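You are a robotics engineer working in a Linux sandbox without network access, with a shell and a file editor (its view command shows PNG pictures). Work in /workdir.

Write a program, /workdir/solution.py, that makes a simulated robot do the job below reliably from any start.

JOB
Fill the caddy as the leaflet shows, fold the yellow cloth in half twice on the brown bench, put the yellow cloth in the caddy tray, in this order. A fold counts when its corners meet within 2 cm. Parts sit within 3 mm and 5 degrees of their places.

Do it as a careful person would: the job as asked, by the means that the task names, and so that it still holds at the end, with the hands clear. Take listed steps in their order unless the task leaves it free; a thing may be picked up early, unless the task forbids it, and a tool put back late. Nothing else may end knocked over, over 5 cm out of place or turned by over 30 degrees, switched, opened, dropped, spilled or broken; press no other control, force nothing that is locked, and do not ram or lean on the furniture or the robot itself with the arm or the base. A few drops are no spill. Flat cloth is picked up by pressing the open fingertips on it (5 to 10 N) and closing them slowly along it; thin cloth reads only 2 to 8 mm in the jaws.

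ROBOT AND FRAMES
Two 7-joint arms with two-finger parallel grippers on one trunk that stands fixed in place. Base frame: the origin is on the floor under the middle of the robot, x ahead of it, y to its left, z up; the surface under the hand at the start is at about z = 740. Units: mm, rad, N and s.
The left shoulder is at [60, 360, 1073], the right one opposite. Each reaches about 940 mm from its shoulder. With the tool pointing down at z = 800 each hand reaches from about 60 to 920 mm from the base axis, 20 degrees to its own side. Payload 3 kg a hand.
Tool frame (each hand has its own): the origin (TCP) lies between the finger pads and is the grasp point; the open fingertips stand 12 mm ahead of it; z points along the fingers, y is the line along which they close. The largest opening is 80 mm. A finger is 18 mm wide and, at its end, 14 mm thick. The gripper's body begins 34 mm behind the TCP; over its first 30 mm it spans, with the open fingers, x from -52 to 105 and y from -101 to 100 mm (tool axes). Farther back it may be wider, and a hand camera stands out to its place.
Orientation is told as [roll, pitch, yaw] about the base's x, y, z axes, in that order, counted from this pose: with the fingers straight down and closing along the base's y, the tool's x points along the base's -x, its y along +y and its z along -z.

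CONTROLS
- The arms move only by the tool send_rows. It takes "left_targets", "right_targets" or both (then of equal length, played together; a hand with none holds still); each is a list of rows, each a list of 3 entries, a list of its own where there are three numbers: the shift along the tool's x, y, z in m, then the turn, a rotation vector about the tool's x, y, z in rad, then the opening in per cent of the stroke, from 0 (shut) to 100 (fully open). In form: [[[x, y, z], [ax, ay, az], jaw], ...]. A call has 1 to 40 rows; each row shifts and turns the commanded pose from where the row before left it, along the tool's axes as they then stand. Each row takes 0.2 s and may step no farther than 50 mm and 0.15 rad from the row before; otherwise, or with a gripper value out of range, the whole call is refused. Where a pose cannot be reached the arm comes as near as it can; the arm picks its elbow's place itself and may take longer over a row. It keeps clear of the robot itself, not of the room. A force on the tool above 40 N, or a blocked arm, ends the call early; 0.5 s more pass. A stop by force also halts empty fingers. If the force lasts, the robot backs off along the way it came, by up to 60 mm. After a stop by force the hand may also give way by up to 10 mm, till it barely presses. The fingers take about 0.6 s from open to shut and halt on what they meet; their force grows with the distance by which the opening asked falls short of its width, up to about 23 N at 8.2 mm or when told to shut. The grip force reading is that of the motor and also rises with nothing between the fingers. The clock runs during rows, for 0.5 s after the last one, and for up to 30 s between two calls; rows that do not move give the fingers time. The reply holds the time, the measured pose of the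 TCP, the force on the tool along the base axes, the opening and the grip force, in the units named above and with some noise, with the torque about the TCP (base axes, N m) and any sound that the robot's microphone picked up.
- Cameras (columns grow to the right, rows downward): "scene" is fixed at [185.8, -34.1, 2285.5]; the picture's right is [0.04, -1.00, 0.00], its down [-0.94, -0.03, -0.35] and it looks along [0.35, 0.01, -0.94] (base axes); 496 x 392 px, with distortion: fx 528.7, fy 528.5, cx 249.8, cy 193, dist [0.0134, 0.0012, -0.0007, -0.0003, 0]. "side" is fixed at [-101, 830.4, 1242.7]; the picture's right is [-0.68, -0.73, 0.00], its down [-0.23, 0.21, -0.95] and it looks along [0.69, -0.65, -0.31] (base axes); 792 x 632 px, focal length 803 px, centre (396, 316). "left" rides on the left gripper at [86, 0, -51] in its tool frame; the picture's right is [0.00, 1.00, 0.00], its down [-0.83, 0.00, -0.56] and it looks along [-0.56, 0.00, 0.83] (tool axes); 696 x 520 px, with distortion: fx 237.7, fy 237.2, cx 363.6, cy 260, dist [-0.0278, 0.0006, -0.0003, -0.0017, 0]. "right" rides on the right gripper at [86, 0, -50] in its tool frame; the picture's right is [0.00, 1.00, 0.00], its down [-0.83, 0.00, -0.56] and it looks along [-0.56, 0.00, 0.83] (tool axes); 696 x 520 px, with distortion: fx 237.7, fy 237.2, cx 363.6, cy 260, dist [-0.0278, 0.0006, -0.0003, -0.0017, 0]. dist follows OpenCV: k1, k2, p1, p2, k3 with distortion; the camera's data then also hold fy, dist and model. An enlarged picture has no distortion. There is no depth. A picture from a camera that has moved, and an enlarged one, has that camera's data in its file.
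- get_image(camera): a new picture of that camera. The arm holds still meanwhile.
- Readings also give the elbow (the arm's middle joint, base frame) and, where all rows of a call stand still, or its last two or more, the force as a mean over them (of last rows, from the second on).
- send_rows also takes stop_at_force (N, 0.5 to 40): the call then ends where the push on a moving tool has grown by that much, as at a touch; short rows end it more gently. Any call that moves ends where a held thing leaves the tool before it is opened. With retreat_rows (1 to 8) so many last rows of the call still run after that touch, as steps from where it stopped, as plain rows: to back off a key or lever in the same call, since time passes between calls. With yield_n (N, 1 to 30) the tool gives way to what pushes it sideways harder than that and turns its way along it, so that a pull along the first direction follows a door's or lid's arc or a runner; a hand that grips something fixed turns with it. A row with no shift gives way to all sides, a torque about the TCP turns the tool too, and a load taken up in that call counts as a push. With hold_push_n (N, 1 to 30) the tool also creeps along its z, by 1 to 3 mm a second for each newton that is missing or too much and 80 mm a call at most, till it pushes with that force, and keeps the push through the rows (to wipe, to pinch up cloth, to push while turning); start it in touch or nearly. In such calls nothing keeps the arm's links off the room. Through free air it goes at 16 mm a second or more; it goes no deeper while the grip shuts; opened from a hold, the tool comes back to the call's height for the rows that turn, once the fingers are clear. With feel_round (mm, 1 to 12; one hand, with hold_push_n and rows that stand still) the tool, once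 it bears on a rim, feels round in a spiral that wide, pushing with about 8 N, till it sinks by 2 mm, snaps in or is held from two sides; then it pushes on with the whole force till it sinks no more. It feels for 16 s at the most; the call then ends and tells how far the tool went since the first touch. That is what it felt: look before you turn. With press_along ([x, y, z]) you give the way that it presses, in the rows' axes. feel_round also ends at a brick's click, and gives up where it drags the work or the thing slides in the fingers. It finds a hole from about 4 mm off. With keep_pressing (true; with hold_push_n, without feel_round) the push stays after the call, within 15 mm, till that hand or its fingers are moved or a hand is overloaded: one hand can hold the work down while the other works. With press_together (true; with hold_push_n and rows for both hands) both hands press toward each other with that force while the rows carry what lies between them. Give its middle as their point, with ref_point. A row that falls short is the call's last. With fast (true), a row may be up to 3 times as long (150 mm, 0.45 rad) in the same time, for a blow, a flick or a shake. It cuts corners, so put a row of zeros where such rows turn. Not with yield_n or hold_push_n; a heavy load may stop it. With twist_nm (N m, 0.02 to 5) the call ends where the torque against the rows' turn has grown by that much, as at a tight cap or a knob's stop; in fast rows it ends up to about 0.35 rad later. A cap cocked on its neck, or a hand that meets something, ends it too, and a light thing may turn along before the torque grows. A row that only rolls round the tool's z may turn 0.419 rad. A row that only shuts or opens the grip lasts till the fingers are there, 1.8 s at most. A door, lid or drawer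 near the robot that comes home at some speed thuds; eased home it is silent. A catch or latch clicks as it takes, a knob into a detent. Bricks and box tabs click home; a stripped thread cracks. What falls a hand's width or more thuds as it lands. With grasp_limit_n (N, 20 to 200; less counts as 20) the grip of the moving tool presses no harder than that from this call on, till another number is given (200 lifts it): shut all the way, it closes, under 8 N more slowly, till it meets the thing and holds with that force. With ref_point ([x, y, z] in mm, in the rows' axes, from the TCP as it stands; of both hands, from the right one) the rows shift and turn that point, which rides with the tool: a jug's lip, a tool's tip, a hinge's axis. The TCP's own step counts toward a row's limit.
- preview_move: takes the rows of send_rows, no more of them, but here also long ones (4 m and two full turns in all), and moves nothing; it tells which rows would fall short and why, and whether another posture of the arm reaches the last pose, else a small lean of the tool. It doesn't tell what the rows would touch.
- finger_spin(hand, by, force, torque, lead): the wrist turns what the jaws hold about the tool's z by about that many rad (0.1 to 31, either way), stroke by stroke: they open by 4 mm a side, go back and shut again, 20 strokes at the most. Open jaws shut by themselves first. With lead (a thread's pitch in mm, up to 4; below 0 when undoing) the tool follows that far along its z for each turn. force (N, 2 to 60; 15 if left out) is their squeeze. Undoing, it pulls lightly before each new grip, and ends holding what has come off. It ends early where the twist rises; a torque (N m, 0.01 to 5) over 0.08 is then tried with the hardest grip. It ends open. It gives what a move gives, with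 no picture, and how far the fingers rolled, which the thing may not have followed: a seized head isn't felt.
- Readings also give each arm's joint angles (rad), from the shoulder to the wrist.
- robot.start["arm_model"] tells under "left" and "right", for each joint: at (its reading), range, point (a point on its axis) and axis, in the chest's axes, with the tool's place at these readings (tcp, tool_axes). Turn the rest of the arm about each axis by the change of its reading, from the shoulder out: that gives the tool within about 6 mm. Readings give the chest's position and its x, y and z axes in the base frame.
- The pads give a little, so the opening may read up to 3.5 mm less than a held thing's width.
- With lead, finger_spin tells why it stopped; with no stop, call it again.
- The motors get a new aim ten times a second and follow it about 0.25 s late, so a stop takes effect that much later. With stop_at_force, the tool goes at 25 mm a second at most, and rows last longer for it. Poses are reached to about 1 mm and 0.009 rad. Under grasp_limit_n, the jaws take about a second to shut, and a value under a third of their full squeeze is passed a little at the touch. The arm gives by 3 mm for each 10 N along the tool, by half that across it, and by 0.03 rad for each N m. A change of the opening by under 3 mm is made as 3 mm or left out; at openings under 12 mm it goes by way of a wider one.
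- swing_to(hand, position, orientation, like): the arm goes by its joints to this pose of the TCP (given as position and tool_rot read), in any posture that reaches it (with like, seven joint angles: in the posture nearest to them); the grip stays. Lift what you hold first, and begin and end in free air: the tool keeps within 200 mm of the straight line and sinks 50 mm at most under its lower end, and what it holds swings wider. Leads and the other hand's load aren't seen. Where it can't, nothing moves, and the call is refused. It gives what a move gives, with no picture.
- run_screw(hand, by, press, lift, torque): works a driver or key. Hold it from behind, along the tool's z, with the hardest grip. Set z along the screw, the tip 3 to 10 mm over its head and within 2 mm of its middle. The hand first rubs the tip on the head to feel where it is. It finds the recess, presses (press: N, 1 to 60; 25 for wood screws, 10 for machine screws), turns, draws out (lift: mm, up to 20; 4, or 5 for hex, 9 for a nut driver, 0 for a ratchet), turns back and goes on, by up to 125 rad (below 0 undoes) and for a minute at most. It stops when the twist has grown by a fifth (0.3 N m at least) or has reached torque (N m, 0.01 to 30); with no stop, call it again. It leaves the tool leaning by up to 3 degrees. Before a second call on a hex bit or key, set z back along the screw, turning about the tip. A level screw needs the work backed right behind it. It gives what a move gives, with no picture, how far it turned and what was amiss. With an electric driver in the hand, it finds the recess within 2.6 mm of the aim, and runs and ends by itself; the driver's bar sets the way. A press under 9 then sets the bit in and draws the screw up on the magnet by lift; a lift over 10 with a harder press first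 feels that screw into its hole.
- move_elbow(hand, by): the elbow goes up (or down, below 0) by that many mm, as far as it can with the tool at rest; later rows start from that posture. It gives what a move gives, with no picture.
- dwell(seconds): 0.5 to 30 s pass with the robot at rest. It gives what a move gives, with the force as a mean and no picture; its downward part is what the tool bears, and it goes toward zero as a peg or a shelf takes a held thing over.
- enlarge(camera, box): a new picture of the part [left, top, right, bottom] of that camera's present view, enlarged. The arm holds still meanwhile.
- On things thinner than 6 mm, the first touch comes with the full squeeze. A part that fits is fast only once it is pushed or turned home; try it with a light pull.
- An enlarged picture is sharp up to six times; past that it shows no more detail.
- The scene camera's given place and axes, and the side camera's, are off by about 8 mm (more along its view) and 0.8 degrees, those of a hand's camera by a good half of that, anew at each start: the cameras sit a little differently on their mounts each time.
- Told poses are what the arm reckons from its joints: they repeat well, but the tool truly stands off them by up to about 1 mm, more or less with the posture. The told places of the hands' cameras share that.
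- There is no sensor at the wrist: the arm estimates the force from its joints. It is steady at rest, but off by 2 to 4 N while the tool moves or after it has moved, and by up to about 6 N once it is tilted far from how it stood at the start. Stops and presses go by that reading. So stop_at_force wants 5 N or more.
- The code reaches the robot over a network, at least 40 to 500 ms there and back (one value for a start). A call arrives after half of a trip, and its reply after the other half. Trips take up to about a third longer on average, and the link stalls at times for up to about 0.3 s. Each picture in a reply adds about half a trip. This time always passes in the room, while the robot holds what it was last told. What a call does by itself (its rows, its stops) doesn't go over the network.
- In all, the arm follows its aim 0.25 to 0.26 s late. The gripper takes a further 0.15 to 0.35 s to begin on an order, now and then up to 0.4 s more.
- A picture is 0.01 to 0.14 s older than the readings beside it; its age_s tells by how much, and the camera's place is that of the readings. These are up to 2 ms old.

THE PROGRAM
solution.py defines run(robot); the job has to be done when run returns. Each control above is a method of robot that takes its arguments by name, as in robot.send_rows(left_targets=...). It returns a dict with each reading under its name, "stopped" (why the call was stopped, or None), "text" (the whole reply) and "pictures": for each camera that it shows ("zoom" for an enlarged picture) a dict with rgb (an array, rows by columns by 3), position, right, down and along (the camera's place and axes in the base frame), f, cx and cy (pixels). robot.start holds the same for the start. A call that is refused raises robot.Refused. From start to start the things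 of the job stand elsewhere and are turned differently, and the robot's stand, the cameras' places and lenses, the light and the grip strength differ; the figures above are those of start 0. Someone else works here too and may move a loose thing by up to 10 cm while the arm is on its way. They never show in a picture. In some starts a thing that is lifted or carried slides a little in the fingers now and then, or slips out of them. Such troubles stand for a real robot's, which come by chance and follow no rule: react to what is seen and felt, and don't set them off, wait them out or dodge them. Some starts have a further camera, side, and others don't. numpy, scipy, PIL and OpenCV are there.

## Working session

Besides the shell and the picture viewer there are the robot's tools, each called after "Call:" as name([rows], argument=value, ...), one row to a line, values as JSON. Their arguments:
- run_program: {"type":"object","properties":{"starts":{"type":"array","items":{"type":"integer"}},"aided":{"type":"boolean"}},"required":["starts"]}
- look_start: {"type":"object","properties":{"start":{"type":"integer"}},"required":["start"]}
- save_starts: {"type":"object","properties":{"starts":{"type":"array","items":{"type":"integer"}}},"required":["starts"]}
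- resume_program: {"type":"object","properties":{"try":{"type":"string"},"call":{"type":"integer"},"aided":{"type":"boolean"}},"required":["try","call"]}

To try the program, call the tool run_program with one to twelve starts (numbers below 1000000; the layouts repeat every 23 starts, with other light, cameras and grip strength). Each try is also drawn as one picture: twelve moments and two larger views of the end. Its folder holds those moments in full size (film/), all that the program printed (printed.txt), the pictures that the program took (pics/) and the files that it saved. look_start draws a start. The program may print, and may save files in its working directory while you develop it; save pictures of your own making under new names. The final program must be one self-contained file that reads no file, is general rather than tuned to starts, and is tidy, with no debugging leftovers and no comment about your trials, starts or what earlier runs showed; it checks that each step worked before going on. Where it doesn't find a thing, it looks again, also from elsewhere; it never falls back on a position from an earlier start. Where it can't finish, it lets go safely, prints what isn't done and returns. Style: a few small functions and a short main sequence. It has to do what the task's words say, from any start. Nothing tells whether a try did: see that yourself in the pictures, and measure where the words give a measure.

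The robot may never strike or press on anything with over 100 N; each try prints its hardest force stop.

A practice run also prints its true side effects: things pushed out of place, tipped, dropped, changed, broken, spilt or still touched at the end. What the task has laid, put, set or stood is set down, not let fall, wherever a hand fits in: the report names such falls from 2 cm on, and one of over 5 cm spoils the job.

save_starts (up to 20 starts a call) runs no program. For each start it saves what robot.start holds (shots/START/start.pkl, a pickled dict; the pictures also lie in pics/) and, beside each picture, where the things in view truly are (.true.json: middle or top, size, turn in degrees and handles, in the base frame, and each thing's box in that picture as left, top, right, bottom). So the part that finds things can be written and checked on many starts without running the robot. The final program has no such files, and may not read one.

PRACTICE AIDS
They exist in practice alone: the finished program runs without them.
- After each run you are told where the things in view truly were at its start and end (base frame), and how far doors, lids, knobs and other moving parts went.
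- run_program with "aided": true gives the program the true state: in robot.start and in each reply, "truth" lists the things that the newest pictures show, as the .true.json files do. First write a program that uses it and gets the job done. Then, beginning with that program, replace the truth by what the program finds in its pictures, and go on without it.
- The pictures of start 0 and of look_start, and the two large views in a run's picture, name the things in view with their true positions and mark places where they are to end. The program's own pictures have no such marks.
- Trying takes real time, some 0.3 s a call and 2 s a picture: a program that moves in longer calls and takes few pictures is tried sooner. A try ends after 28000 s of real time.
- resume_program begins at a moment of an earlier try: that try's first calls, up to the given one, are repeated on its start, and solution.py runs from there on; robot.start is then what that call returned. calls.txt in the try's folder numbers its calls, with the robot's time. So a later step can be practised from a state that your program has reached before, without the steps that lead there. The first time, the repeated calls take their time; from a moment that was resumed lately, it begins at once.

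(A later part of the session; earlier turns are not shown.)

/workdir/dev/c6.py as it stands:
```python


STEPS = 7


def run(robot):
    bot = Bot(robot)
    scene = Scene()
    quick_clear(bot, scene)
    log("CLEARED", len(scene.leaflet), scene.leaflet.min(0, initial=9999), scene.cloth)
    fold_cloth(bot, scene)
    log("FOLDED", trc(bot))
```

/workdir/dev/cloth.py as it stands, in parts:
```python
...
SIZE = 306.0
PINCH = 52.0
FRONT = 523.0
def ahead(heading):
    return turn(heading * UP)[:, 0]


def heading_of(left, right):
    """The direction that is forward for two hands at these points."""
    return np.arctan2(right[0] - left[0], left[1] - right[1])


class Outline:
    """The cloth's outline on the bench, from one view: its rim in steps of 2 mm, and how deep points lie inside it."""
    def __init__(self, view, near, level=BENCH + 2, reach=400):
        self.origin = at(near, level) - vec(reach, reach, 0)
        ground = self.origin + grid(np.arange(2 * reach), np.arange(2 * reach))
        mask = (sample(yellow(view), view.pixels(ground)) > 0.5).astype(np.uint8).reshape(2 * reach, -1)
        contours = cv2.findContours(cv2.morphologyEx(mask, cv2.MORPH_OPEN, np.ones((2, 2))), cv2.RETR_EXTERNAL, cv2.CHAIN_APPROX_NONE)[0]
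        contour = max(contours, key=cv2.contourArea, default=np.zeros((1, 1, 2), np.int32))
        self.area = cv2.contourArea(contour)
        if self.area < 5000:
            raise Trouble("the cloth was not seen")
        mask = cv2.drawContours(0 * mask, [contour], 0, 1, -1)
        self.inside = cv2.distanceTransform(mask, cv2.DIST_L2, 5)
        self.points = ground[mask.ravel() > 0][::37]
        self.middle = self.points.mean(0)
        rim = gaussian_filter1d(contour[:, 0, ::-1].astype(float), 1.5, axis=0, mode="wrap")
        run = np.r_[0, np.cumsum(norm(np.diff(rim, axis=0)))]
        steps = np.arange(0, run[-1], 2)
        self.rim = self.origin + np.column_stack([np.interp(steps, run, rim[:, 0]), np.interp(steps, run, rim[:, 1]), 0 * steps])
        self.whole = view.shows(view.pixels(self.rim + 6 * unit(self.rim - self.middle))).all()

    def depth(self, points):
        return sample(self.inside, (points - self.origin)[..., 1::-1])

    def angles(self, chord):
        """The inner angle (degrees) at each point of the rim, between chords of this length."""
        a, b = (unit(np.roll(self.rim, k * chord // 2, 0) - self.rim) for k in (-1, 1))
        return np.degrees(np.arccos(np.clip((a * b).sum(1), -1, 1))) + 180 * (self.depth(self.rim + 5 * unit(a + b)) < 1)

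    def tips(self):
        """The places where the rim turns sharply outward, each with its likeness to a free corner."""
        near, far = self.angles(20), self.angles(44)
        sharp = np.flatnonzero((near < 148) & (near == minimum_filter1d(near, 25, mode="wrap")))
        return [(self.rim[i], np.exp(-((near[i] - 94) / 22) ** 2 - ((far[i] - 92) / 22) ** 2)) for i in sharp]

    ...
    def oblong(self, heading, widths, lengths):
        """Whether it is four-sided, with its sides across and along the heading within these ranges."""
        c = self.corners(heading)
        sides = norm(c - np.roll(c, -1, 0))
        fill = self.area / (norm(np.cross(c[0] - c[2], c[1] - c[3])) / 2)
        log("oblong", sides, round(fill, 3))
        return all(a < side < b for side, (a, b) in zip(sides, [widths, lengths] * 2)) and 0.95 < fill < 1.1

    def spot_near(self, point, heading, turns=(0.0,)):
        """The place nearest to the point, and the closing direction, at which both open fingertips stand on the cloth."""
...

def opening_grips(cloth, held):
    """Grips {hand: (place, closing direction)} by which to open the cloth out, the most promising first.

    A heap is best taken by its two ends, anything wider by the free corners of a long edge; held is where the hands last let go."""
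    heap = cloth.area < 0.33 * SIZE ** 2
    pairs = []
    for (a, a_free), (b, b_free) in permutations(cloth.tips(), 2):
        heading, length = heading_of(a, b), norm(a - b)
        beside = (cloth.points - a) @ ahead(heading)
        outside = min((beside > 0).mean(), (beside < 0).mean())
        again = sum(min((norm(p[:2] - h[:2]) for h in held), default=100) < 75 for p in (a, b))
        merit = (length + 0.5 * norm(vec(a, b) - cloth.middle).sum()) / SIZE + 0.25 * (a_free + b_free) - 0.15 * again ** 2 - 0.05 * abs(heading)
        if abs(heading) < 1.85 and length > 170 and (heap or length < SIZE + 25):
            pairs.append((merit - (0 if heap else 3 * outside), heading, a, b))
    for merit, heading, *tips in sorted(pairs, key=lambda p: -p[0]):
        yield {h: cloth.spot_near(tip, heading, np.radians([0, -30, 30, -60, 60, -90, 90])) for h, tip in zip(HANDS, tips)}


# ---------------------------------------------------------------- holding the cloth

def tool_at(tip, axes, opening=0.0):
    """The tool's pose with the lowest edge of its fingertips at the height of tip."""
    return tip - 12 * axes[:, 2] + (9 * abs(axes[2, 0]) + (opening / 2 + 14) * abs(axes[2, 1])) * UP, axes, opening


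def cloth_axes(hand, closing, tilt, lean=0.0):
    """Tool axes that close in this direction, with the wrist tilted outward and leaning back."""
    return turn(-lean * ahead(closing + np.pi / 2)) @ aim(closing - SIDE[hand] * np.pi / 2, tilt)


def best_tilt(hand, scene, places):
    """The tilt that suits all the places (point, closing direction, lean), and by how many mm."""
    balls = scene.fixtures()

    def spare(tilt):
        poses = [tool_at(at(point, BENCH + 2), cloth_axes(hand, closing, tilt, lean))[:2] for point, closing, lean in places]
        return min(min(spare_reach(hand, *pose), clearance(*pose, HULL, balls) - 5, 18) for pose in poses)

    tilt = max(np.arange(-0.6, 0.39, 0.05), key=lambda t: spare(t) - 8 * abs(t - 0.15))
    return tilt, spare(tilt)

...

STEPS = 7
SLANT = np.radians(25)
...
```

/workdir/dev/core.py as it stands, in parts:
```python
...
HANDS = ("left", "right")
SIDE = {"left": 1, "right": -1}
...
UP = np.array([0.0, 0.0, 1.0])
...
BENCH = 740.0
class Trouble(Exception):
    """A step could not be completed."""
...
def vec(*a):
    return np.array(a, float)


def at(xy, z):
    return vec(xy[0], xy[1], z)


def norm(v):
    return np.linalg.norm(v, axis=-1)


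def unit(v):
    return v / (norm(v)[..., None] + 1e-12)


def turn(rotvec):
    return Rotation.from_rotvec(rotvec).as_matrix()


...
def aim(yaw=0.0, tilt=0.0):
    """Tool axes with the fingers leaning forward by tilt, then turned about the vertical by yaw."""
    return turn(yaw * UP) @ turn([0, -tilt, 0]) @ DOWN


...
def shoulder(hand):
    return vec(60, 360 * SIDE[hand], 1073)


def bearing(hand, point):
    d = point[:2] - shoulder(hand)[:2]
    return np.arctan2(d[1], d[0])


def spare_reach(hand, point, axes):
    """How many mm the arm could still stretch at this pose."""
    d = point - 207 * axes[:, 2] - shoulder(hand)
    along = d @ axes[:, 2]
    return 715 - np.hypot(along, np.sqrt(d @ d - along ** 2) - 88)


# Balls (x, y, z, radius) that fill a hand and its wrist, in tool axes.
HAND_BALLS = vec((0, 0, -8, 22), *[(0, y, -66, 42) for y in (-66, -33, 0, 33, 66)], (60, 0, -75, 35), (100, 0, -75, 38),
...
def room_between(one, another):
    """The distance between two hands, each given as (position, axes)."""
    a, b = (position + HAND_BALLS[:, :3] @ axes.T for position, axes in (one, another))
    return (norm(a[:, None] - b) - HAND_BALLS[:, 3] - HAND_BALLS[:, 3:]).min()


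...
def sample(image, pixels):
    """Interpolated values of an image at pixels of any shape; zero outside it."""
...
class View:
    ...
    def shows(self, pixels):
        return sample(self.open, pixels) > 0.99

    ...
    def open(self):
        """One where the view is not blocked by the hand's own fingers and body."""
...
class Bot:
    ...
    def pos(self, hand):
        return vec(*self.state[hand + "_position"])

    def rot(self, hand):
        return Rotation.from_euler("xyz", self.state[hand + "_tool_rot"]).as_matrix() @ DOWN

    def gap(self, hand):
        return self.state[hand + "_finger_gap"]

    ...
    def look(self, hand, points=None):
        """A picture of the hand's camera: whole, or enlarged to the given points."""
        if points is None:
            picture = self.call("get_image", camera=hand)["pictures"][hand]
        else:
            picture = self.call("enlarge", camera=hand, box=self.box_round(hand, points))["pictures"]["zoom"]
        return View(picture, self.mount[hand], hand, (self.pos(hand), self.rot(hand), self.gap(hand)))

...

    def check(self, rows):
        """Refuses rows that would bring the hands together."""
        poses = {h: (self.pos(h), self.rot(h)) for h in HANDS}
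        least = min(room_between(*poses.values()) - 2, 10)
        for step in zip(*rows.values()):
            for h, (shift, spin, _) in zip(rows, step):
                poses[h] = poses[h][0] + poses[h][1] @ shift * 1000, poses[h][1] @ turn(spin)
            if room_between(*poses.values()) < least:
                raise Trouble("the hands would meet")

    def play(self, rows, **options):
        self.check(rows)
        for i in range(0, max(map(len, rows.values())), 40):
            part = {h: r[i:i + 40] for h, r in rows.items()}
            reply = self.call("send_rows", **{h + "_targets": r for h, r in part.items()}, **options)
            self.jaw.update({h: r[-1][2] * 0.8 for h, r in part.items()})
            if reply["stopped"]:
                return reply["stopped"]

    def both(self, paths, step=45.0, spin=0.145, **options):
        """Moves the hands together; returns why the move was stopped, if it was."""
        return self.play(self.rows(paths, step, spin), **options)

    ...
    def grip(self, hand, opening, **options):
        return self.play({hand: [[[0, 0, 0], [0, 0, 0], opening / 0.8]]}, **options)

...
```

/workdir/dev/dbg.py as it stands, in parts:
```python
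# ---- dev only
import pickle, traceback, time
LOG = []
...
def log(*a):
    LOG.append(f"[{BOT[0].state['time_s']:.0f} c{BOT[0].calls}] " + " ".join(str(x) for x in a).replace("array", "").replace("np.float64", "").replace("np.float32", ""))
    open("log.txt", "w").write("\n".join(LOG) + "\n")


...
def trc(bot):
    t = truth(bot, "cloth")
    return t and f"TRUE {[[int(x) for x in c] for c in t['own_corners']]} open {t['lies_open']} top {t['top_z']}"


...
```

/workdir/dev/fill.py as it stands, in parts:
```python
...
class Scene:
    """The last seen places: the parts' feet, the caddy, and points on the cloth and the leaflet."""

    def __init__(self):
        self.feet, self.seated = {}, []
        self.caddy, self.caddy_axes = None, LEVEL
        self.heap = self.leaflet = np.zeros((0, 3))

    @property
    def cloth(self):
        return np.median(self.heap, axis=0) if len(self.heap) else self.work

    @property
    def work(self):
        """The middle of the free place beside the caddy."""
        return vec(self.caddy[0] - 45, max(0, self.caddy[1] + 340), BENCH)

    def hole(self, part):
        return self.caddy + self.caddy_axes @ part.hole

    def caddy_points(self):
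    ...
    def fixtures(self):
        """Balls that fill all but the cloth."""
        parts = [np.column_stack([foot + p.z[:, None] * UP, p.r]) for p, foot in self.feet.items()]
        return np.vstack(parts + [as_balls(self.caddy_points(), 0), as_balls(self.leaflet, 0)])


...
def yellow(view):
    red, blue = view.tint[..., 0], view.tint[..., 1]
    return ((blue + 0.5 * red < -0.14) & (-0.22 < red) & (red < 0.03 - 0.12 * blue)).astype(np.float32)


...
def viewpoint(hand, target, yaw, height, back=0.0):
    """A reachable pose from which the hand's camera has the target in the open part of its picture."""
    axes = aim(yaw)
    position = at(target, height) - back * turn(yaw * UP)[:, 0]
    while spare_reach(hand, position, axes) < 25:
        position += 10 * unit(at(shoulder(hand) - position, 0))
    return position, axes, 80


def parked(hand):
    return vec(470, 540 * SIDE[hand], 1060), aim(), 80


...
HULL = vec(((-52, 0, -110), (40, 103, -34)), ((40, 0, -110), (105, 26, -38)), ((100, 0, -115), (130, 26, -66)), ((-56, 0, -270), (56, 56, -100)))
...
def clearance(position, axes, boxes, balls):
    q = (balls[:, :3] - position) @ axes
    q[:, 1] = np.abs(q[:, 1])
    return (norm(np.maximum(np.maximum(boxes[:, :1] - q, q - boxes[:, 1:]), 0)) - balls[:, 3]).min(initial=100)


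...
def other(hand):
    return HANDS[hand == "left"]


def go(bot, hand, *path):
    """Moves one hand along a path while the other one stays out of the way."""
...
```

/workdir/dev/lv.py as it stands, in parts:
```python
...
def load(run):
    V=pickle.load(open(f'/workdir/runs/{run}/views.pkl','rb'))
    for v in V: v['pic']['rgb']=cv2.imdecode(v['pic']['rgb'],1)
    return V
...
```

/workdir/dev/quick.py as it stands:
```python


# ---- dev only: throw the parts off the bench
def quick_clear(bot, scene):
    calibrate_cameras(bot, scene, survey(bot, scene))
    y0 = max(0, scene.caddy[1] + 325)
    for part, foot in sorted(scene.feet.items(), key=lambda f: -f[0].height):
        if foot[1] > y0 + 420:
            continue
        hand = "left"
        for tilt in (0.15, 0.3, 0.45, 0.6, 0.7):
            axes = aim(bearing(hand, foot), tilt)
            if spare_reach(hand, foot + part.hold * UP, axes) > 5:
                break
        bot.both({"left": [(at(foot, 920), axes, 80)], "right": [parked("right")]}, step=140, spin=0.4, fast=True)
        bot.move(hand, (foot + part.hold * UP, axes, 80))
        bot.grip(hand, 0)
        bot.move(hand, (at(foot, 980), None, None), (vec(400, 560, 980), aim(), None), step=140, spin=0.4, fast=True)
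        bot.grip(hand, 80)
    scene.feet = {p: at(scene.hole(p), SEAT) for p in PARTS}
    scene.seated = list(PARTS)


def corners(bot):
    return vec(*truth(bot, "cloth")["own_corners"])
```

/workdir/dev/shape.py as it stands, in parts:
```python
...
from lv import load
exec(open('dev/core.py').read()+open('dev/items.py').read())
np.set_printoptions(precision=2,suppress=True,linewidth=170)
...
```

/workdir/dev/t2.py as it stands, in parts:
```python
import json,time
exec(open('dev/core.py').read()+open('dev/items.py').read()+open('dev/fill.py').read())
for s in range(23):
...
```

```bash
cd /workdir/dev && python t6.py '013_*' 7 && echo ok; cat c5.py
```

```text
ok


L = 312.0
FRONT = 523.0


def ahead(heading):
    return turn(heading * UP)[:, 0]


def hold_axes(hand, tip, heading, lean=0.0, prefer=0.15):
    """Tool axes closing along the heading, tilted sideways as far as the reach asks."""
    options = [turn(-lean * ahead(heading + np.pi / 2)) @ aim(heading - SIDE[hand] * np.pi / 2, t) for t in sorted(np.arange(-0.6, 0.39, 0.07), key=lambda t: abs(t - prefer))]
    return max(options, key=lambda a: min(spare_reach(hand, tip - 12 * a[:, 2], a), 15))


def pair(middle, heading, span, height, lean=0.0, opening=None):
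    """Both hands' poses with their fingertips this high over the bench."""
    poses = {}
    for h in HANDS:
        tip = at(middle + SIDE[h] * span / 2 * ahead(heading + np.pi / 2), BENCH + height)
        axes = hold_axes(h, tip, heading, lean)
        poses[h] = tip - 12 * axes[:, 2] + 9 * abs(axes[2, 0]) * UP, axes, opening
    return poses


def follow(bot, poses, **o):
    stopped = bot.both({h: [p[h] for p in poses] for h in poses[0]}, **o)
    off = {h: round(norm(bot.pos(h) - poses[-1][h][0]), 1) for h in poses[0]}
    if max(off.values()) > 5 and not stopped:
        log("SHORT", off, bot.state["text"][:400])
    return stopped


def gaps(bot):
    return [round(bot.gap(h), 1) for h in HANDS]


def pinch(bot, hands, w, push=10):
    bot.play({h: [[[0, 0, 0], [0, 0, 0], o / 0.8] for o in [w] * 5 + list(np.linspace(w, 0, 8)[1:])] for h in hands}, hold_push_n=push)


def take(bot, left, right, w=52):
    u = unit(at(left - right, 0))
    heading, middle, span = np.arctan2(-u[0], u[1]), (left + right) / 2, norm((left - right)[:2])
    follow(bot, [{h: (at(bot.pos(h), max(bot.pos(h)[2], 860)), None, w) for h in HANDS}] + [pair(middle, heading, span, z) for z in (110, 12, 12)])
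    pinch(bot, HANDS, w)
    log("taken", gaps(bot), [bot.pos(h) for h in HANDS], bot.force("left"), bot.force("right"), trc(bot))
    follow(bot, [pair(middle, heading, span - 2, 45)], step=15)
    log("lifted", gaps(bot), trc(bot))
    if min(gaps(bot)) < 1:
        raise Trouble("pinch failed")
    return middle, heading, span


def let_go(bot, end, heading, span, lean=0.0):
    bot.play({h: [[[0, 0, 0], [0, 0, 0], 30 / 0.8]] for h in HANDS})
    follow(bot, [pair(end + 50 * ahead(heading), heading, span, 9, lean), pair(end + 45 * ahead(heading), heading, span, 110, lean)], step=15)


def top(bot, y0, name):
    bot.both({"left": [(at(bot.pos("left"), max(bot.pos("left")[2], 880)), None, None)] + [(vec(700, y0 + 40, 1080), aim(), 80)] * 2,
              "right": [(at(bot.pos("right"), max(bot.pos("right")[2], 880)), None, None)] + [(vec(560, y0 - 330, 1060), aim(), 80)] * 2})
    bot.look("left", vec(690, y0, BENCH) + square(200, 400))
    log("TOP", name, trc(bot))
    return corners(bot)


def fold(bot, left, right, start, heading):
    """start: where the trailing edge is to lie"""
    middle, taken, span = take(bot, left, right)
    H, span = L / 2 - 26, span - 2
    f = ahead(heading)
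    follow(bot, [pair(middle, taken, span, H + 25), pair(start - 40 * f, heading, span, H + 25)], step=20, spin=0.1)
    bot.look("left")
    log("hang", gaps(bot), trc(bot))
    end = start + (H + 12) * f
    follow(bot, [pair(start + d * f, heading, span, z) for d, z in ((-30, H + 3), (15, H - 14), (55, H - 40), (H + 12, 9))], step=12)
    bot.look("left")
    log("laid", gaps(bot), trc(bot))
    let_go(bot, end, heading, span)
    return end + 26 * f


def run(robot):
    bot = Bot(robot)
    y0, caddy = 10, vec(730, -370, 768)
    bot.look("left")
    c = corners(bot)
    near, far = sorted(np.argsort(c[:, 1])[:2], key=lambda k: c[k, 0])
    u = unit(at(c[far] - c[near], 0))
    v = np.cross(UP, u)
    middle, heading, span = take(bot, c[near] + 10 * u + 38 * v, c[far] - 10 * u + 38 * v)
    span -= 2
    follow(bot, [pair(middle * [0.95, 0, 0] + [0, y0, 0], heading, span, 180), pair(vec(560, y0, 0), 0, span, 330), pair(vec(480, y0, 0), 0, span, 330)], step=30)
    bot.look("left")
    log("hang", gaps(bot), bot.force("left"), bot.force("right"), trc(bot))
    r = follow(bot, [pair(vec(480, y0, 0), 0, span + 40, 330)], step=2, stop_at_force=6)
    span = norm(bot.pos("left") + 12 * bot.rot("left")[:, 2] - bot.pos("right") - 12 * bot.rot("right")[:, 2])
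    log("stretched", r, span, gaps(bot), bot.force("left"), bot.force("right"), trc(bot))
    bot.look("left")
    span -= 6
    end = vec(795, y0, 0)
    follow(bot, [pair(vec(x, y0, 0), 0, span, z, lean) for x, z, lean in ((480, 150, 0), (700, 40, 0.1), (795, 12, 0.2))], step=22)
    log("laid", gaps(bot), trc(bot))
    let_go(bot, end, 0, span, 0.2)
    c = top(bot, y0, "flat")
    a, b = sorted(np.argsort(c[:, 0])[:2], key=lambda k: -c[k, 1])
    u = unit(at(c[a] - c[b], 0))
    f = np.cross(u, UP)
    log("width", norm(c[a] - c[b]))
    h1 = np.radians(45)
    centre = vec(690, y0, 0)
    end = fold(bot, c[a] + L / 2 * f - 12 * u, c[b] + L / 2 * f + 12 * u, centre - 78 * ahead(h1), h1)
    c = top(bot, y0, "fold1")
    order = np.argsort(c @ ahead(h1 + np.pi / 2))
    m0, m1 = c[order[:2]].mean(0), c[order[2:]].mean(0)
    log("FOLD1 miss", norm(c[order[0]] - c[order[1]]), norm(c[order[2]] - c[order[3]]), "length", norm(m1 - m0))
    f = np.cross(unit(at(m1 - m0, 0)), UP)
    mid = (m0 + m1) / 2
    end = fold(bot, mid + 140 * f, mid + 14 * f, vec(600, y0 - 60, 0), 0)
    c = top(bot, y0, "fold2")
    log("FOLD2 miss", norm(c[:, None] - c).max())
```

View /workdir/dev/m.png

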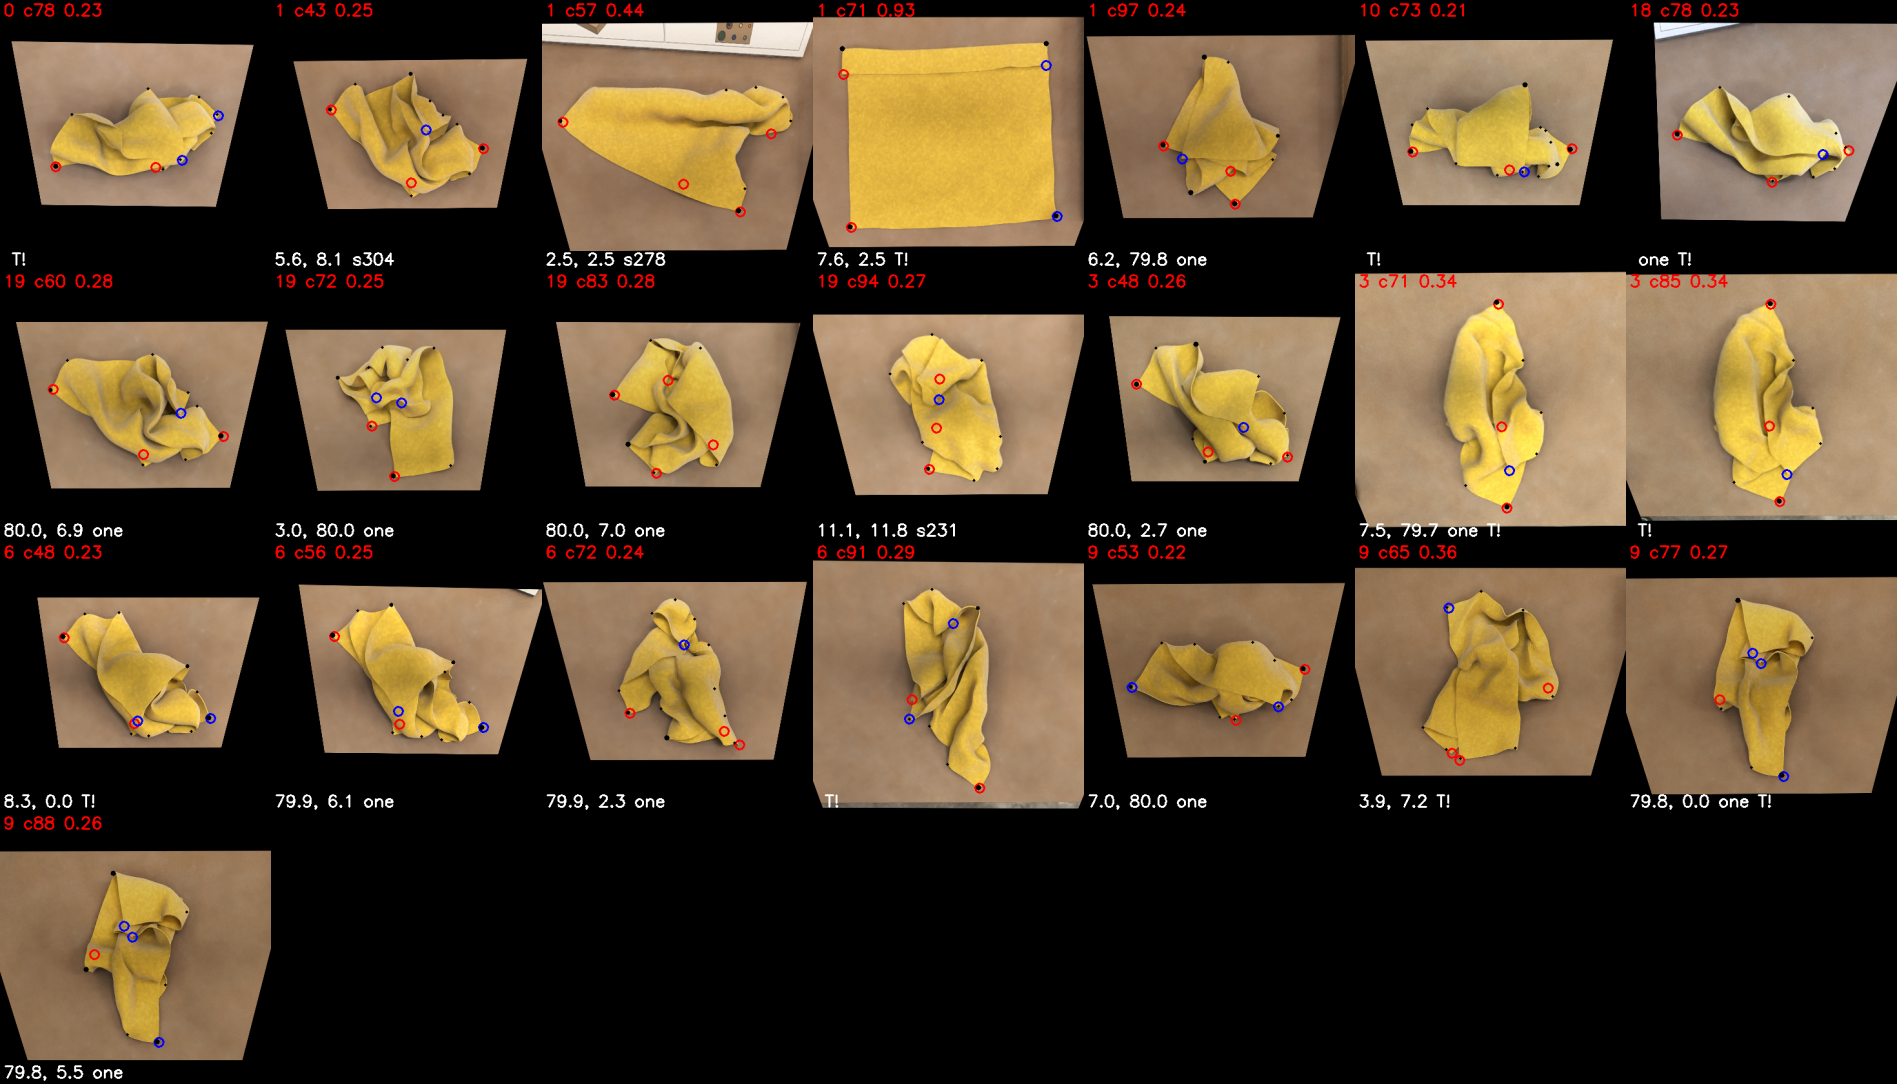

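```bash
cd /workdir && cat dev/p1.py && python - <<'E'
import json,glob
for s in range(23):
    T=json.load(open(f'shots/{s}/pics/000_scene.true.json')) if glob.glob(f'shots/{s}/pics/000_scene.true.json') else None
    if T is None: print(glob.glob(f'shots/{s}/pics/*')); break
    T=T if isinstance(T,list) else T.get('things',T)
    if s==0:
        for t in T: print(t)
    print(s,[(t['name'][-7:],t.get('centre'),t.get('turn',t.get('yaw'))) for t in T if any(k in t['name'] for k in('leaf','cloth','caddy'))])
E
```

```text
def run(robot):
    import re
    bot = Bot(robot)
    bot.both({h: [(vec(560, 260 * SIDE[h], 950), cloth_axes(h, 0, 0.15), 52)] * 2 for h in HANDS})
    out = []
    for span in (130, 200, 292):
        for y in (0, 110, 220):
            line = []
            for deg in range(-90, 91, 15):
                hd = np.radians(deg)
                x = max(640, 535 + span / 2 * abs(np.sin(hd)))
                tips = {h: vec(x, y, BENCH + 3) + SIDE[h] * span / 2 * ahead(hd + np.pi / 2) for h in HANDS}
                tilt = {h: max(np.arange(-0.6, 0.39, 0.05), key=lambda t: min(spare_reach(h, *tool_at(tips[h], cloth_axes(h, hd, t))[:2]), 20) - 8 * abs(t - 0.3)) for h in HANDS}
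                poses = [{h: tool_at(tips[h] + z * UP, cloth_axes(h, hd, tilt[h]), 52) for h in HANDS} for z in (110, 0)]
                rows = bot.rows({h: [p[h] for p in poses] for h in HANDS}, 45, 0.145)
                r = robot.preview_move(**{h + "_targets": rows[h] for h in HANDS})
                out.append((span, y, deg, tilt, poses, r["text"], len(rows["left"])))
                if len(out) in (1, 7):
                    log(list(r.keys()), r["text"])
    pickle.dump(out, open("prev.pkl", "wb"))
{'name': 'door oil bottle', 'centre': [622.0, 206.0, 790.0], 'size': [40.0, 40.0, 100.0], 'yaw': 21.0, 'tilt': 0, 'foot_top_z': [740.0, 840.0], 'box': [169, 216, 185, 236]}
{'name': 'round wax brush', 'centre': [636.0, 292.0, 800.0], 'size': [23.0, 23.0, 121.0], 'yaw': -100.0, 'tilt': 0, 'foot_top_z': [740.0, 861.0], 'box': [140, 209, 154, 227]}
{'name': 'touch-up pen', 'centre': [712.0, 299.0, 796.0], 'size': [17.0, 17.0, 112.0], 'yaw': -69.0, 'tilt': 0, 'foot_top_z': [740.0, 852.0], 'box': [141, 186, 154, 203]}
{'name': 'small wax tin', 'centre': [884.0, 330.0, 761.0], 'size': [55.0, 55.0, 43.0], 'yaw': 20.0, 'tilt': 0, 'foot_top_z': [740.0, 783.0], 'box': [136, 136, 155, 158]}
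{'name': 'filler stick', 'centre': [683.0, 347.0, 779.0], 'size': [29.0, 29.0, 78.0], 'yaw': 173.0, 'tilt': 0, 'foot_top_z': [740.0, 818.0], 'box': [124, 195, 139, 213]}
{'name': 'lock graphite puffer', 'centre': [798.0, 406.0, 788.0], 'size': [24.0, 24.0, 96.0], 'yaw': -1.0, 'tilt': 0, 'foot_top_z': [740.0, 836.0], 'box': [112, 161, 124, 177]}
{'name': 'yellow cloth', 'centre': [791.0, 4.0, 765.0], 'corners': [[797.0, -94.0, 767.0], [842.0, -92.0, 749.0], [772.0, 148.0, 743.0], [753.0, 143.0, 741.0]], 'top_z': 808.0, 'own_corners': [[752.0, -11.0, 741.0], [830.0, -107.0, 746.0], [752.0, -44.0, 779.0], [753.0, 143.0, 741.0]], 'lies_open': 0.2, 'box': [201, 159, 283, 195]}
{'name': 'brown bench', 'top': [871.0, 0.0, 740.0], 'size': [1340.0, 696.0], 'yaw': -90.0}
{'name': 'caddy tray', 'top': [790.0, -320.0, 748.0], 'size': [232.0, 202.0], 'yaw': -90.0}
{'name': 'plywood caddy', 'centre': [730.0, -320.0, 762.0], 'size': [250.0, 340.0, 45.0], 'yaw': -90.0, 'tilt': 0, 'foot_top_z': [740.0, 785.0], 'box': [311, 146, 398, 259]}
0 [('w cloth', [791.0, 4.0, 765.0], None), ('dy tray', None, -90.0), ('d caddy', [730.0, -320.0, 762.0], -90.0)]
1 [('w cloth', [746.0, 227.0, 760.0], None), ('dy tray', None, -90.0), ('d caddy', [730.0, -170.0, 762.0], -90.0)]
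2 [('w cloth', [802.0, -29.0, 761.0], None), ('dy tray', None, -90.0), ('d caddy', [730.0, -370.0, 762.0], -90.0)]
3 [('w cloth', [761.0, -119.0, 761.0], None), ('dy tray', None, -90.0), ('d caddy', [730.0, -470.0, 762.0], -90.0)]
4 [('w cloth', [791.0, -99.0, 764.0], None), ('dy tray', None, -90.0), ('d caddy', [730.0, -470.0, 762.0], -90.0)]
5 [('w cloth', [824.0, -110.0, 764.0], None), ('dy tray', None, -90.0), ('d caddy', [730.0, -470.0, 762.0], -90.0)]
6 [('w cloth', [734.0, -77.0, 762.0], None), ('dy tray', None, -90.0), ('d caddy', [730.0, -470.0, 762.0], -90.0)]
7 [('w cloth', [796.0, -79.0, 766.0], None), ('dy tray', None, -90.0), ('d caddy', [730.0, -470.0, 762.0], -90.0)]
8 [('w cloth', [721.0, -112.0, 763.0], None), ('dy tray', None, -90.0), ('d caddy', [730.0, -470.0, 762.0], -90.0)]
9 [('w cloth', [830.0, 56.0, 766.0], None), ('dy tray', None, -90.0), ('d caddy', [730.0, -370.0, 762.0], -90.0)]
10 [('w cloth', [806.0, 116.0, 770.0], None), ('dy tray', None, -90.0), ('d caddy', [730.0, -270.0, 762.0], -90.0)]
11 [('w cloth', [826.0, 71.0, 761.0], None), ('dy tray', None, -90.0), ('d caddy', [730.0, -270.0, 762.0], -90.0)]
12 [('w cloth', [805.0, 23.0, 763.0], None), ('dy tray', None, -90.0), ('d caddy', [730.0, -370.0, 762.0], -90.0)]
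13 [('w cloth', [723.0, 199.0, 766.0], None), ('dy tray', None, -90.0), ('d caddy', [730.0, -170.0, 762.0], -90.0)]
14 [('w cloth', [810.0, -1.0, 763.0], None), ('dy tray', None, -90.0), ('d caddy', [730.0, -370.0, 762.0], -90.0)]
15 [('w cloth', [792.0, 101.0, 762.0], None), ('dy tray', None, -90.0), ('d caddy', [730.0, -270.0, 762.0], -90.0)]
16 [('w cloth', [695.0, 4.0, 761.0], None), ('dy tray', None, -90.0), ('d caddy', [730.0, -370.0, 762.0], -90.0)]
17 [('w cloth', [718.0, 74.0, 764.0], None), ('dy tray', None, -90.0), ('d caddy', [730.0, -270.0, 762.0], -90.0)]
18 [('w cloth', [747.0, -298.0, 766.0], None), ('dy tray', None, -90.0), ('d caddy', [730.0, -670.0, 762.0], -90.0)]
19 [('w cloth', [811.0, 60.0, 761.0], None), ('dy tray', None, -90.0), ('d caddy', [730.0, -320.0, 762.0], -90.0)]
20 [('w cloth', [776.0, -45.0, 765.0], None), ('dy tray', None, -90.0), ('d caddy', [730.0, -470.0, 762.0], -90.0)]
21 [('w cloth', [762.0, 162.0, 765.0], None), ('dy tray', None, -90.0), ('d caddy', [730.0, -270.0, 762.0], -90.0)]
22 [('w cloth', [773.0, 58.0, 766.0], None), ('dy tray', None, -90.0), ('d caddy', [730.0, -270.0, 762.0], -90.0)]
```

```bash
cd /workdir && python - <<'E'
import re
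s=open('dev/core.py').read()
s=s.replace('''    def play(self, rows, **options):
        self.check(rows)
''','''    def play(self, rows, **options):
        if not self.keeps_apart(rows):
            raise Trouble("the hands would meet")
''')
s=s.replace('''    def check(self, rows):
        """Refuses rows that would bring the hands together."""
''','''    def keeps_apart(self, rows):
        """Whether the rows leave room between the hands."""
''')
s=s.replace('''            if room_between(*poses.values()) < least:
                raise Trouble("the hands would meet")
''','''            if room_between(*poses.values()) < least:
                return False
        return True

    def reaches(self, paths):
        """Whether the hands could follow these paths."""
        rows = self.rows(paths, 90, 0.3)
        return self.keeps_apart(rows) and "every row is in reach" in self.robot.preview_move(
            **{h + "_targets": r[:40] for h, r in rows.items()})["text"]
''')
s=s.replace('''# Balls (x, y, z, radius) that fill a hand''','''def within_reach(hand, position, axes):
    """The pose, drawn toward the shoulder as far as the arm needs."""
    while spare_reach(hand, position, axes) < 25:
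        position = position + 10 * unit(shoulder(hand) - position + [0, 0, -200]) * [1, 1, 0.1]
    return position, axes


# Balls (x, y, z, radius) that fill a hand''')
open('dev/core.py','w').write(s)

s=open('dev/fill.py').read()
s=s.replace('''    axes = aim(yaw)
    position = at(target, height) - back * turn(yaw * UP)[:, 0]
    while spare_reach(hand, position, axes) < 25:
        position += 10 * unit(at(shoulder(hand) - position, 0))
    return position, axes, 80
''','''    return *within_reach(hand, at(target, height) - back * turn(yaw * UP)[:, 0], aim(yaw)), 80
''')
s=s.replace('''    @property
    def work(self):
        """The middle of the free place beside the caddy."""
        return vec(self.caddy[0] - 45, max(0, self.caddy[1] + 340), BENCH)
''','''    def lane(self, x, span=290):
        """Where the middle of two hands this far apart passes x, to the left of the caddy."""
        return vec(x, max(-145, self.caddy[1] + 245) + span / 2, BENCH)
''')
s=s.replace("if len(self.heap) else self.work","if len(self.heap) else self.lane(700)")
open('dev/fill.py','w').write(s)

s=open('dev/cloth.py').read()
head=s[:s.index('def opening_grips')]
head=head.replace('''        self.origin = at(near, level) - vec(reach, reach, 0)
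''','''        self.eye, self.origin = view.eye, at(near, level) - vec(reach, reach, 0)
''')
head=head.replace('''    def angles(self, chord):''','''    def still_in(self, view):
        """Whether another view shows the cloth where it was, at one of the heights that it may have."""
        points = self.points[self.depth(self.points) > 6]
        pixels = view.pixels(points + np.linspace(0, 0.15, 4)[:, None, None] * (self.eye - points))
        found = sample(yellow(view), pixels).max(0)[view.shows(pixels).all(0)]
        log("still", found.mean(), len(found))
        return found.sum() >= 0.92 * len(found)

    def angles(self, chord):''')
body='''def opening_grips(cloth, held):
    """Grips {hand: (place, closing direction)} by which to open the cloth out, the most promising first.

    A heap is best taken by its two ends, anything wider by the free corners of a long edge; held is where the hands last let go."""
    heap = cloth.area < 0.33 * SIZE ** 2
    pairs = []
    for (a, a_free), (b, b_free) in permutations(cloth.tips(), 2):
        heading, length = heading_of(a, b), norm(a - b)
        beside = (cloth.points - a) @ ahead(heading)
        outside = min((beside > 0).mean(), (beside < 0).mean())
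        again = sum(min((norm(p[:2] - h[:2]) for h in held), default=100) < 75 for p in (a, b))
        merit = (length + 0.5 * norm(vec(a, b) - cloth.middle).sum()) / SIZE + 0.25 * (a_free + b_free) - 0.15 * again ** 2 - 0.05 * abs(heading)
        if abs(heading) < 1.85 and length > 170 and (heap or length < SIZE + 25):
            pairs.append((merit - (0 if heap else 3 * outside), heading, a, b))
    pairs.sort(key=lambda p: -p[0])
    for merit, heading, *tips in pairs[:5]:
        log("pair", round(merit, 2), tips[0][:2].round(), tips[1][:2].round())
        for turns in ([0, -30, 30, -60, 60, -90, 90], [0, -20, 20]) * int(merit > pairs[0][0] - 0.35):
            yield {h: cloth.spot_near(tip, heading, np.radians(turns)) for h, tip in zip(HANDS, tips)}


# ---------------------------------------------------------------- holding the cloth

def tool_at(tip, axes, opening=0.0):
    """The tool's pose with the lowest edge of its fingertips at the height of tip."""
    return tip - 12 * axes[:, 2] + (9 * abs(axes[2, 0]) + (opening / 2 + 14) * abs(axes[2, 1])) * UP, axes, opening


def cloth_axes(hand, closing, tilt, lean=0.0):
    """Tool axes that close in this direction, with the wrist tilted outward and leaning back."""
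    return turn(-lean * ahead(closing + np.pi / 2)) @ aim(closing - SIDE[hand] * np.pi / 2, tilt)


def best_tilt(hand, scene, place, closing, liked=0.15, lean=0.0):
    """The tilt that suits a hand on the bench at this place, and by how many mm."""
    balls = scene.fixtures()

    def spare(tilt):
        pose = tool_at(at(place, BENCH + 2), cloth_axes(hand, closing, tilt, lean))[:2]
        return min(spare_reach(hand, *pose), clearance(*pose, HULL, balls), 18)

    tilt = max(np.arange(-0.6, 0.39, 0.05), key=lambda t: spare(t) - 8 * abs(t - liked))
    return tilt, spare(tilt)


def paths(poses):
    return {h: [pose[h] for pose in poses] for h in poses[0]}


def gaps(bot):
    return [round(bot.gap(h), 1) for h in HANDS]


def holds_cloth(bot, hand):
    return bot.jaw[hand] == 0 and bot.gap(hand) > 0.8


def follow(bot, poses, **options):
    """Moves through poses {hand: (position, axes, opening)}, and checks that the hands arrive and keep what they held."""
    holding = [h for h in poses[0] if holds_cloth(bot, h) and poses[-1][h][2] == 0]
    stopped = bot.both(paths(poses), **options)
    if not all(holds_cloth(bot, h) for h in holding):
        raise Trouble("the cloth slipped out")
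    if "stop_at_force" not in options and max(norm(bot.pos(h) - pose[0]) for h, pose in poses[-1].items()) > 12:
        log("SHORT", {h: (bot.pos(h), pose[0]) for h, pose in poses[-1].items()}, re.findall(r"\\(row.*", bot.state["text"]))
        raise Trouble(f"a hand did not get there: {stopped}")


def raised(bot, height):
    return {h: (at(bot.pos(h), max(bot.pos(h)[2], BENCH + height)), None, bot.jaw[h]) for h in HANDS}


def withdraw(bot, hand):
    """Takes a hand up and away to its side, turning it only when it is clear of the other."""
    up = at(bot.pos(hand), max(bot.pos(hand)[2], BENCH + 150))
    away = up + 130 * unit(at(parked(hand)[0] - up, 0))
    if norm(up - parked(hand)[0]) > 20:
        follow(bot, [{hand: (up, None, max(bot.jaw[hand], 26))}, {hand: (away, None, None)}, {hand: parked(hand)}])


def press(bot, hands, openings):
    """Runs the fingers through the openings while their tips press on the cloth."""
    for part in (openings, openings[-1:]):
        if not bot.play({h: [[[0, 0, 0], [0, 0, 0], opening / 0.8] for opening in part] for h in hands}, hold_push_n=10):
            break


def pinch(bot, cloth, over):
    """Pinches up the cloth where it was seen; over gives the hands' poses at a height above their places."""
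    if not cloth.still_in(bot.look(next(iter(over(0))))):
        raise Trouble("the cloth has been moved")
    follow(bot, [over(12)] * 2, step=30)
    press(bot, over(0), [PINCH] * 4 + list(np.linspace(PINCH, 0, 8)))
    log("shut", gaps(bot), [round(bot.pos(h)[2] - pose[0][2], 1) for h, pose in over(0).items()])
    bot.both(paths([over(z, 0) for z in (8, 20, 20)]))
    log("pinched", gaps(bot), trc(bot))
    if not all(holds_cloth(bot, h) for h in over(0)):
        bot.both(paths([over(8, 0), over(8), over(8), over(130)]))
        raise Trouble("the pinch did not take")


class Hold:
    """Both hands on the cloth, side by side: where they are, and the moves that keep them so."""

    def __init__(self, bot, scene, grips, liked):
        self.bot, self.scene, self.grips = bot, scene, grips
        left, right = (grips[h][0] for h in HANDS)
        self.middle, self.heading, self.span = (left + right) / 2, heading_of(left, right), norm(left - right)
        tilts, spares = zip(*[best_tilt(h, scene, *grips[h], liked) for h in HANDS])
        self.tilt = dict(zip(HANDS, tilts))
        near = HANDS[int(self.heading < 0)]
        self.approach = [self.over(150), self.over(130), self.over(130)]
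        self.approach[0][near] = self.approach[0][near][0] + 110 * SIDE[near] * ahead(self.heading + np.pi / 2), *self.approach[0][near][1:]
        self.possible = min(spares) > 0 and bot.reaches(paths(self.approach + [self.over(0)]))
        log("hold", {h: (g[0][:2].round(), round(np.degrees(g[1]))) for h, g in grips.items()}, np.round(tilts, 2), np.round(spares), self.possible)

    def side(self, hand, middle, heading):
        return middle + SIDE[hand] * self.span / 2 * ahead(heading + np.pi / 2)

    def over(self, height, opening=PINCH):
        return {h: tool_at(at(place, BENCH + height), cloth_axes(h, closing, self.tilt[h]), opening) for h, (place, closing) in self.grips.items()}

    def move(self, *stations, opening=0.0, **options):
        """Carries the hold through stations (middle, heading, height, lean)."""
        poses = []
        for middle, heading, height, lean in stations:
            start = self.middle, self.heading
            for t in np.linspace(0, 1, 2 + int(abs(heading - self.heading) / 0.25))[1:]:
                self.middle, self.heading = start[0] + t * (middle - start[0]), start[1] + t * (heading - start[1])
                poses.append({h: tool_at(at(self.side(h, self.middle, self.heading), BENCH + height),
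                                         cloth_axes(h, self.heading, self.tilt[h], lean), opening) for h in HANDS})
        follow(self.bot, poses, **options)

    def take(self, cloth, height, **pace):
        """Pinches the cloth up, lifts it and brings it round to the front of the bench."""
        log("AT", *[f"{g[0][0]:.0f} {g[0][1]:.0f} {np.cos(g[1]):.2f} {np.sin(g[1]):.2f}" for g in self.grips.values()])
        follow(self.bot, self.approach)
        pinch(self.bot, cloth, self.over)
        self.span -= 2
        self.move((self.middle, self.heading, min(height, 170), 0), **pace)
        self.move((self.scene.lane(FRONT + 70, self.span), 0, height, 0), **pace)

    def stretch(self, height):
        """Draws the hands apart till the cloth between them is taut."""
        self.span, self.tilt = 410.0, dict.fromkeys(HANDS, 0.2)
        self.move((self.middle, 0, height, 0), step=2.5, stop_at_force=6)
        self.span = norm(np.subtract(*[self.bot.pos(h) + 12 * self.bot.rot(h)[:, 2] for h in HANDS])) - 7
        log("stretched", round(self.span), gaps(self.bot), trc(self.bot))

    def lay(self, hang, margin, layers, **pace):
        """Draws the cloth, which hangs this far, over the bench's front edge and the margin beyond, and lets go.

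        The opened fingers stroke the pleat that they held down flat."""
        front, end = (self.scene.lane(FRONT + x, self.span) for x in (-40, hang + margin - 45))
        stroke, lean = end + [42, 0, 0], hang / 1100
        self.tilt = {h: best_tilt(h, self.scene, self.side(h, stroke, 0), 0, lean=lean)[0] for h in HANDS}
        self.move((front, 0, hang + 40, 0), **pace)
        log("hang", gaps(self.bot), self.tilt, trc(self.bot))
        self.move((front, 0, hang / 2, 0), (end - [hang / 3, 0, 0], 0, 10 + hang / 9, lean / 2), (end, 0, 8 + 1.5 * layers, lean), **pace)
        log("laid", gaps(self.bot), trc(self.bot))
        self.bot.both({h: [(None, None, 26)] for h in HANDS})
        self.move((stroke, 0, 5 + 2.2 * layers, lean), opening=26, step=14)
        self.move((stroke - [10, 0, 0], 0, 120, lean), opening=26)
        return [self.side(h, end + [25, 0, 0], 0) for h in HANDS]


def find_hold(bot, scene, choices):
    """A hold with the first of these grips that both hands can take, or None."""
    holds = (Hold(bot, scene, grips, liked) for grips in choices for liked in (0.15, 0.35))
    return next((hold for hold in holds if hold.possible), None)


# ---------------------------------------------------------------- opening out and folding

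def see_cloth(bot, scene, near):
    """The cloth's outline from above; the left hand looks where it is expected, then round about."""
    withdraw(bot, "right")
    for around in (None, None, 0, None, 300, None, -300, None):
        place = near if around is None else scene.lane(700) + [0, around, 0]
        follow(bot, [{"left": raised(bot, 140)["left"]}] + [{"left": viewpoint("left", place - [30, 0, 0], 0.0, 1080)}] * 2)
        try:
            cloth = Outline(bot.look("left"), place)
            near = cloth.middle
            if norm(near[:2] - place[:2]) < 150:
                cloth = Outline(bot.look("left", near + 1.15 * (cloth.rim - near)), near, reach=300)
                log("SEEN", round(cloth.area / SIZE ** 2, 2), cloth.whole, trc(bot))
                if cloth.whole:
                    return cloth
        except Trouble:
            pass
    raise Trouble("the cloth was not found")


def drag_out(bot, scene, hand):
    """Lifts the cloth with the one hand that holds it, and lays it out along the bench; returns where it let go."""
    withdraw(bot, other(hand))
    stations = [bot.pos(hand)] + [scene.lane(x) + [0, y, z] for x, y, z in ((FRONT + 90, -190, 400), (FRONT + 130, 215, 30))]
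    stations[0][2] = max(stations[0][2], BENCH + 300)
    poses = [{hand: (*within_reach(hand, place, aim(bearing(hand, place), 0.35)), 0)} for place in stations]
    follow(bot, [{hand: raised(bot, 120)[hand]}] + poses, step=30)
    bot.grip(hand, 60)
    return [bot.pos(hand)]


def shake_out(bot, scene, cloth, held):
    """Takes the cloth by the tip that lies farthest out, with the hand that reaches it best, and lays it anew."""
    for tip, _ in sorted(cloth.tips(), key=lambda t: -norm(t[0] - np.mean([cloth.middle, *held], 0)) - 40 * t[1]):
        inward = cloth.middle - tip
        place, closing = cloth.spot_near(tip, np.arctan2(inward[1], inward[0]), np.radians([0, -30, 30, -60, 60]))
        for hand in HANDS:
            across = bearing(hand, place) + SIDE[hand] * np.pi / 2
            closing = (closing - across + np.pi / 2) % np.pi - np.pi / 2 + across
            tilt, spare = best_tilt(hand, scene, place, closing)

            def over(height, opening=PINCH):
                return {hand: tool_at(at(place, BENCH + height), cloth_axes(hand, closing, tilt), opening)}

            approach = [{other(hand): parked(other(hand)), **over(z)} for z in (150, 130, 0)]
            if spare > 0 and bot.reaches(paths(approach)):
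                log("shake AT", f"{place[0]:.0f} {place[1]:.0f} {np.cos(closing):.2f} {np.sin(closing):.2f}")
                follow(bot, approach[:2])
                pinch(bot, cloth, over)
                return drag_out(bot, scene, hand)
    raise Trouble("the cloth is out of reach")


def open_out(bot, scene, cloth, held, stuck):
    """One step toward a flat cloth; returns where the hands let go."""
    hold = None if stuck else find_hold(bot, scene, opening_grips(cloth, held))
    if hold is None:
        return shake_out(bot, scene, cloth, held)
    hold.take(cloth, 320, step=35)
    hold.stretch(320)
    return hold.lay(SIZE - PINCH / 2, 15, 1, step=24)


def fold(bot, scene, cloth, ends, layers):
    """Lifts the cloth by the line between two points on its rim, so that its halves hang together, and lays them down."""
    left, right = ends + 12 * unit(ends[::-1] - ends)
    heading = heading_of(left, right)
    hold = find_hold(bot, scene, [{"left": (left, heading), "right": (right, heading)}])
    if hold is None:
        raise Trouble("the middle of the cloth is out of reach")
    hang = SIZE / 2 - PINCH / 2
    hold.take(cloth, hang + 40, step=22, spin=0.1)
    return hold.lay(hang, 65, layers, step=14)


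def on_rim(cloth, *points):
    return vec(*[cloth.rim[norm(cloth.rim - point).argmin()] for point in points])


def first_crease(cloth):
    near_left, near_right, far_right, far_left = cloth.corners(0)
    return on_rim(cloth, near_left + SIZE / 2 * unit(far_left - near_left), near_right + SIZE / 2 * unit(far_right - near_right))


def second_crease(cloth):
    corners = cloth.corners(0)
    return on_rim(cloth, corners[2:].mean(0), corners[:2].mean(0))


def recover(bot, scene):
    """Lays down whatever cloth a hand still holds."""
    for hand in HANDS:
        if holds_cloth(bot, hand):
            try:
                return drag_out(bot, scene, hand)
            except Trouble as trouble:
                log("TROUBLE in recover", trouble)
    return []


STEPS = 25


def fold_cloth(bot, scene):
    """Opens the cloth out and folds it twice, looking after each step; returns its outline."""
    whole, half = (SIZE - 12, SIZE + 22), (SIZE / 2 - 30, SIZE / 2 + 12)
    folds, held, areas, near = 0, [], [], scene.cloth
    for _ in range(STEPS):
        cloth = see_cloth(bot, scene, near)
        near = scene.lane(680)
        try:
            if folds == 2 and cloth.oblong(0, half, half):
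                return cloth
            if folds and cloth.oblong(0, whole, half):
                folds, areas = 2, []
                held = fold(bot, scene, cloth, second_crease(cloth), 4)
            elif cloth.oblong(0, whole, (SIZE - 62, SIZE + 10)):
                folds, areas = 1, []
                held = fold(bot, scene, cloth, first_crease(cloth), 2)
            else:
                stuck = len(areas) > 2 and cloth.area < min(1.05 * areas[-3], 0.6 * SIZE ** 2)
                folds, areas = 0, [] if stuck else areas + [cloth.area]
                held = open_out(bot, scene, cloth, held, stuck)
        except Trouble as trouble:
            log("TROUBLE", trouble, gaps(bot), trc(bot))
            held = recover(bot, scene) or held
    raise Trouble("the cloth is not folded")
'''
open('dev/cloth.py','w').write(head+body)
s=open('dev/dbg.py').read()
s=s.replace("import pickle, traceback, time","import pickle, traceback, time, re")
open('dev/dbg.py','w').write(s)
s=open('dev/c6.py').read().replace("STEPS = 7","STEPS = 8")
open('dev/c6.py','w').write(s)
E
sed -i 's/y0 = max(0, scene.caddy\[1\] + 325)/y0 = scene.lane(700)[1]/' dev/quick.py
sh dev/b.sh core items fill cloth quick c6 dbg && python -m pyflakes solution.py 2>/dev/null | head
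```

```text
1425 solution.py
```

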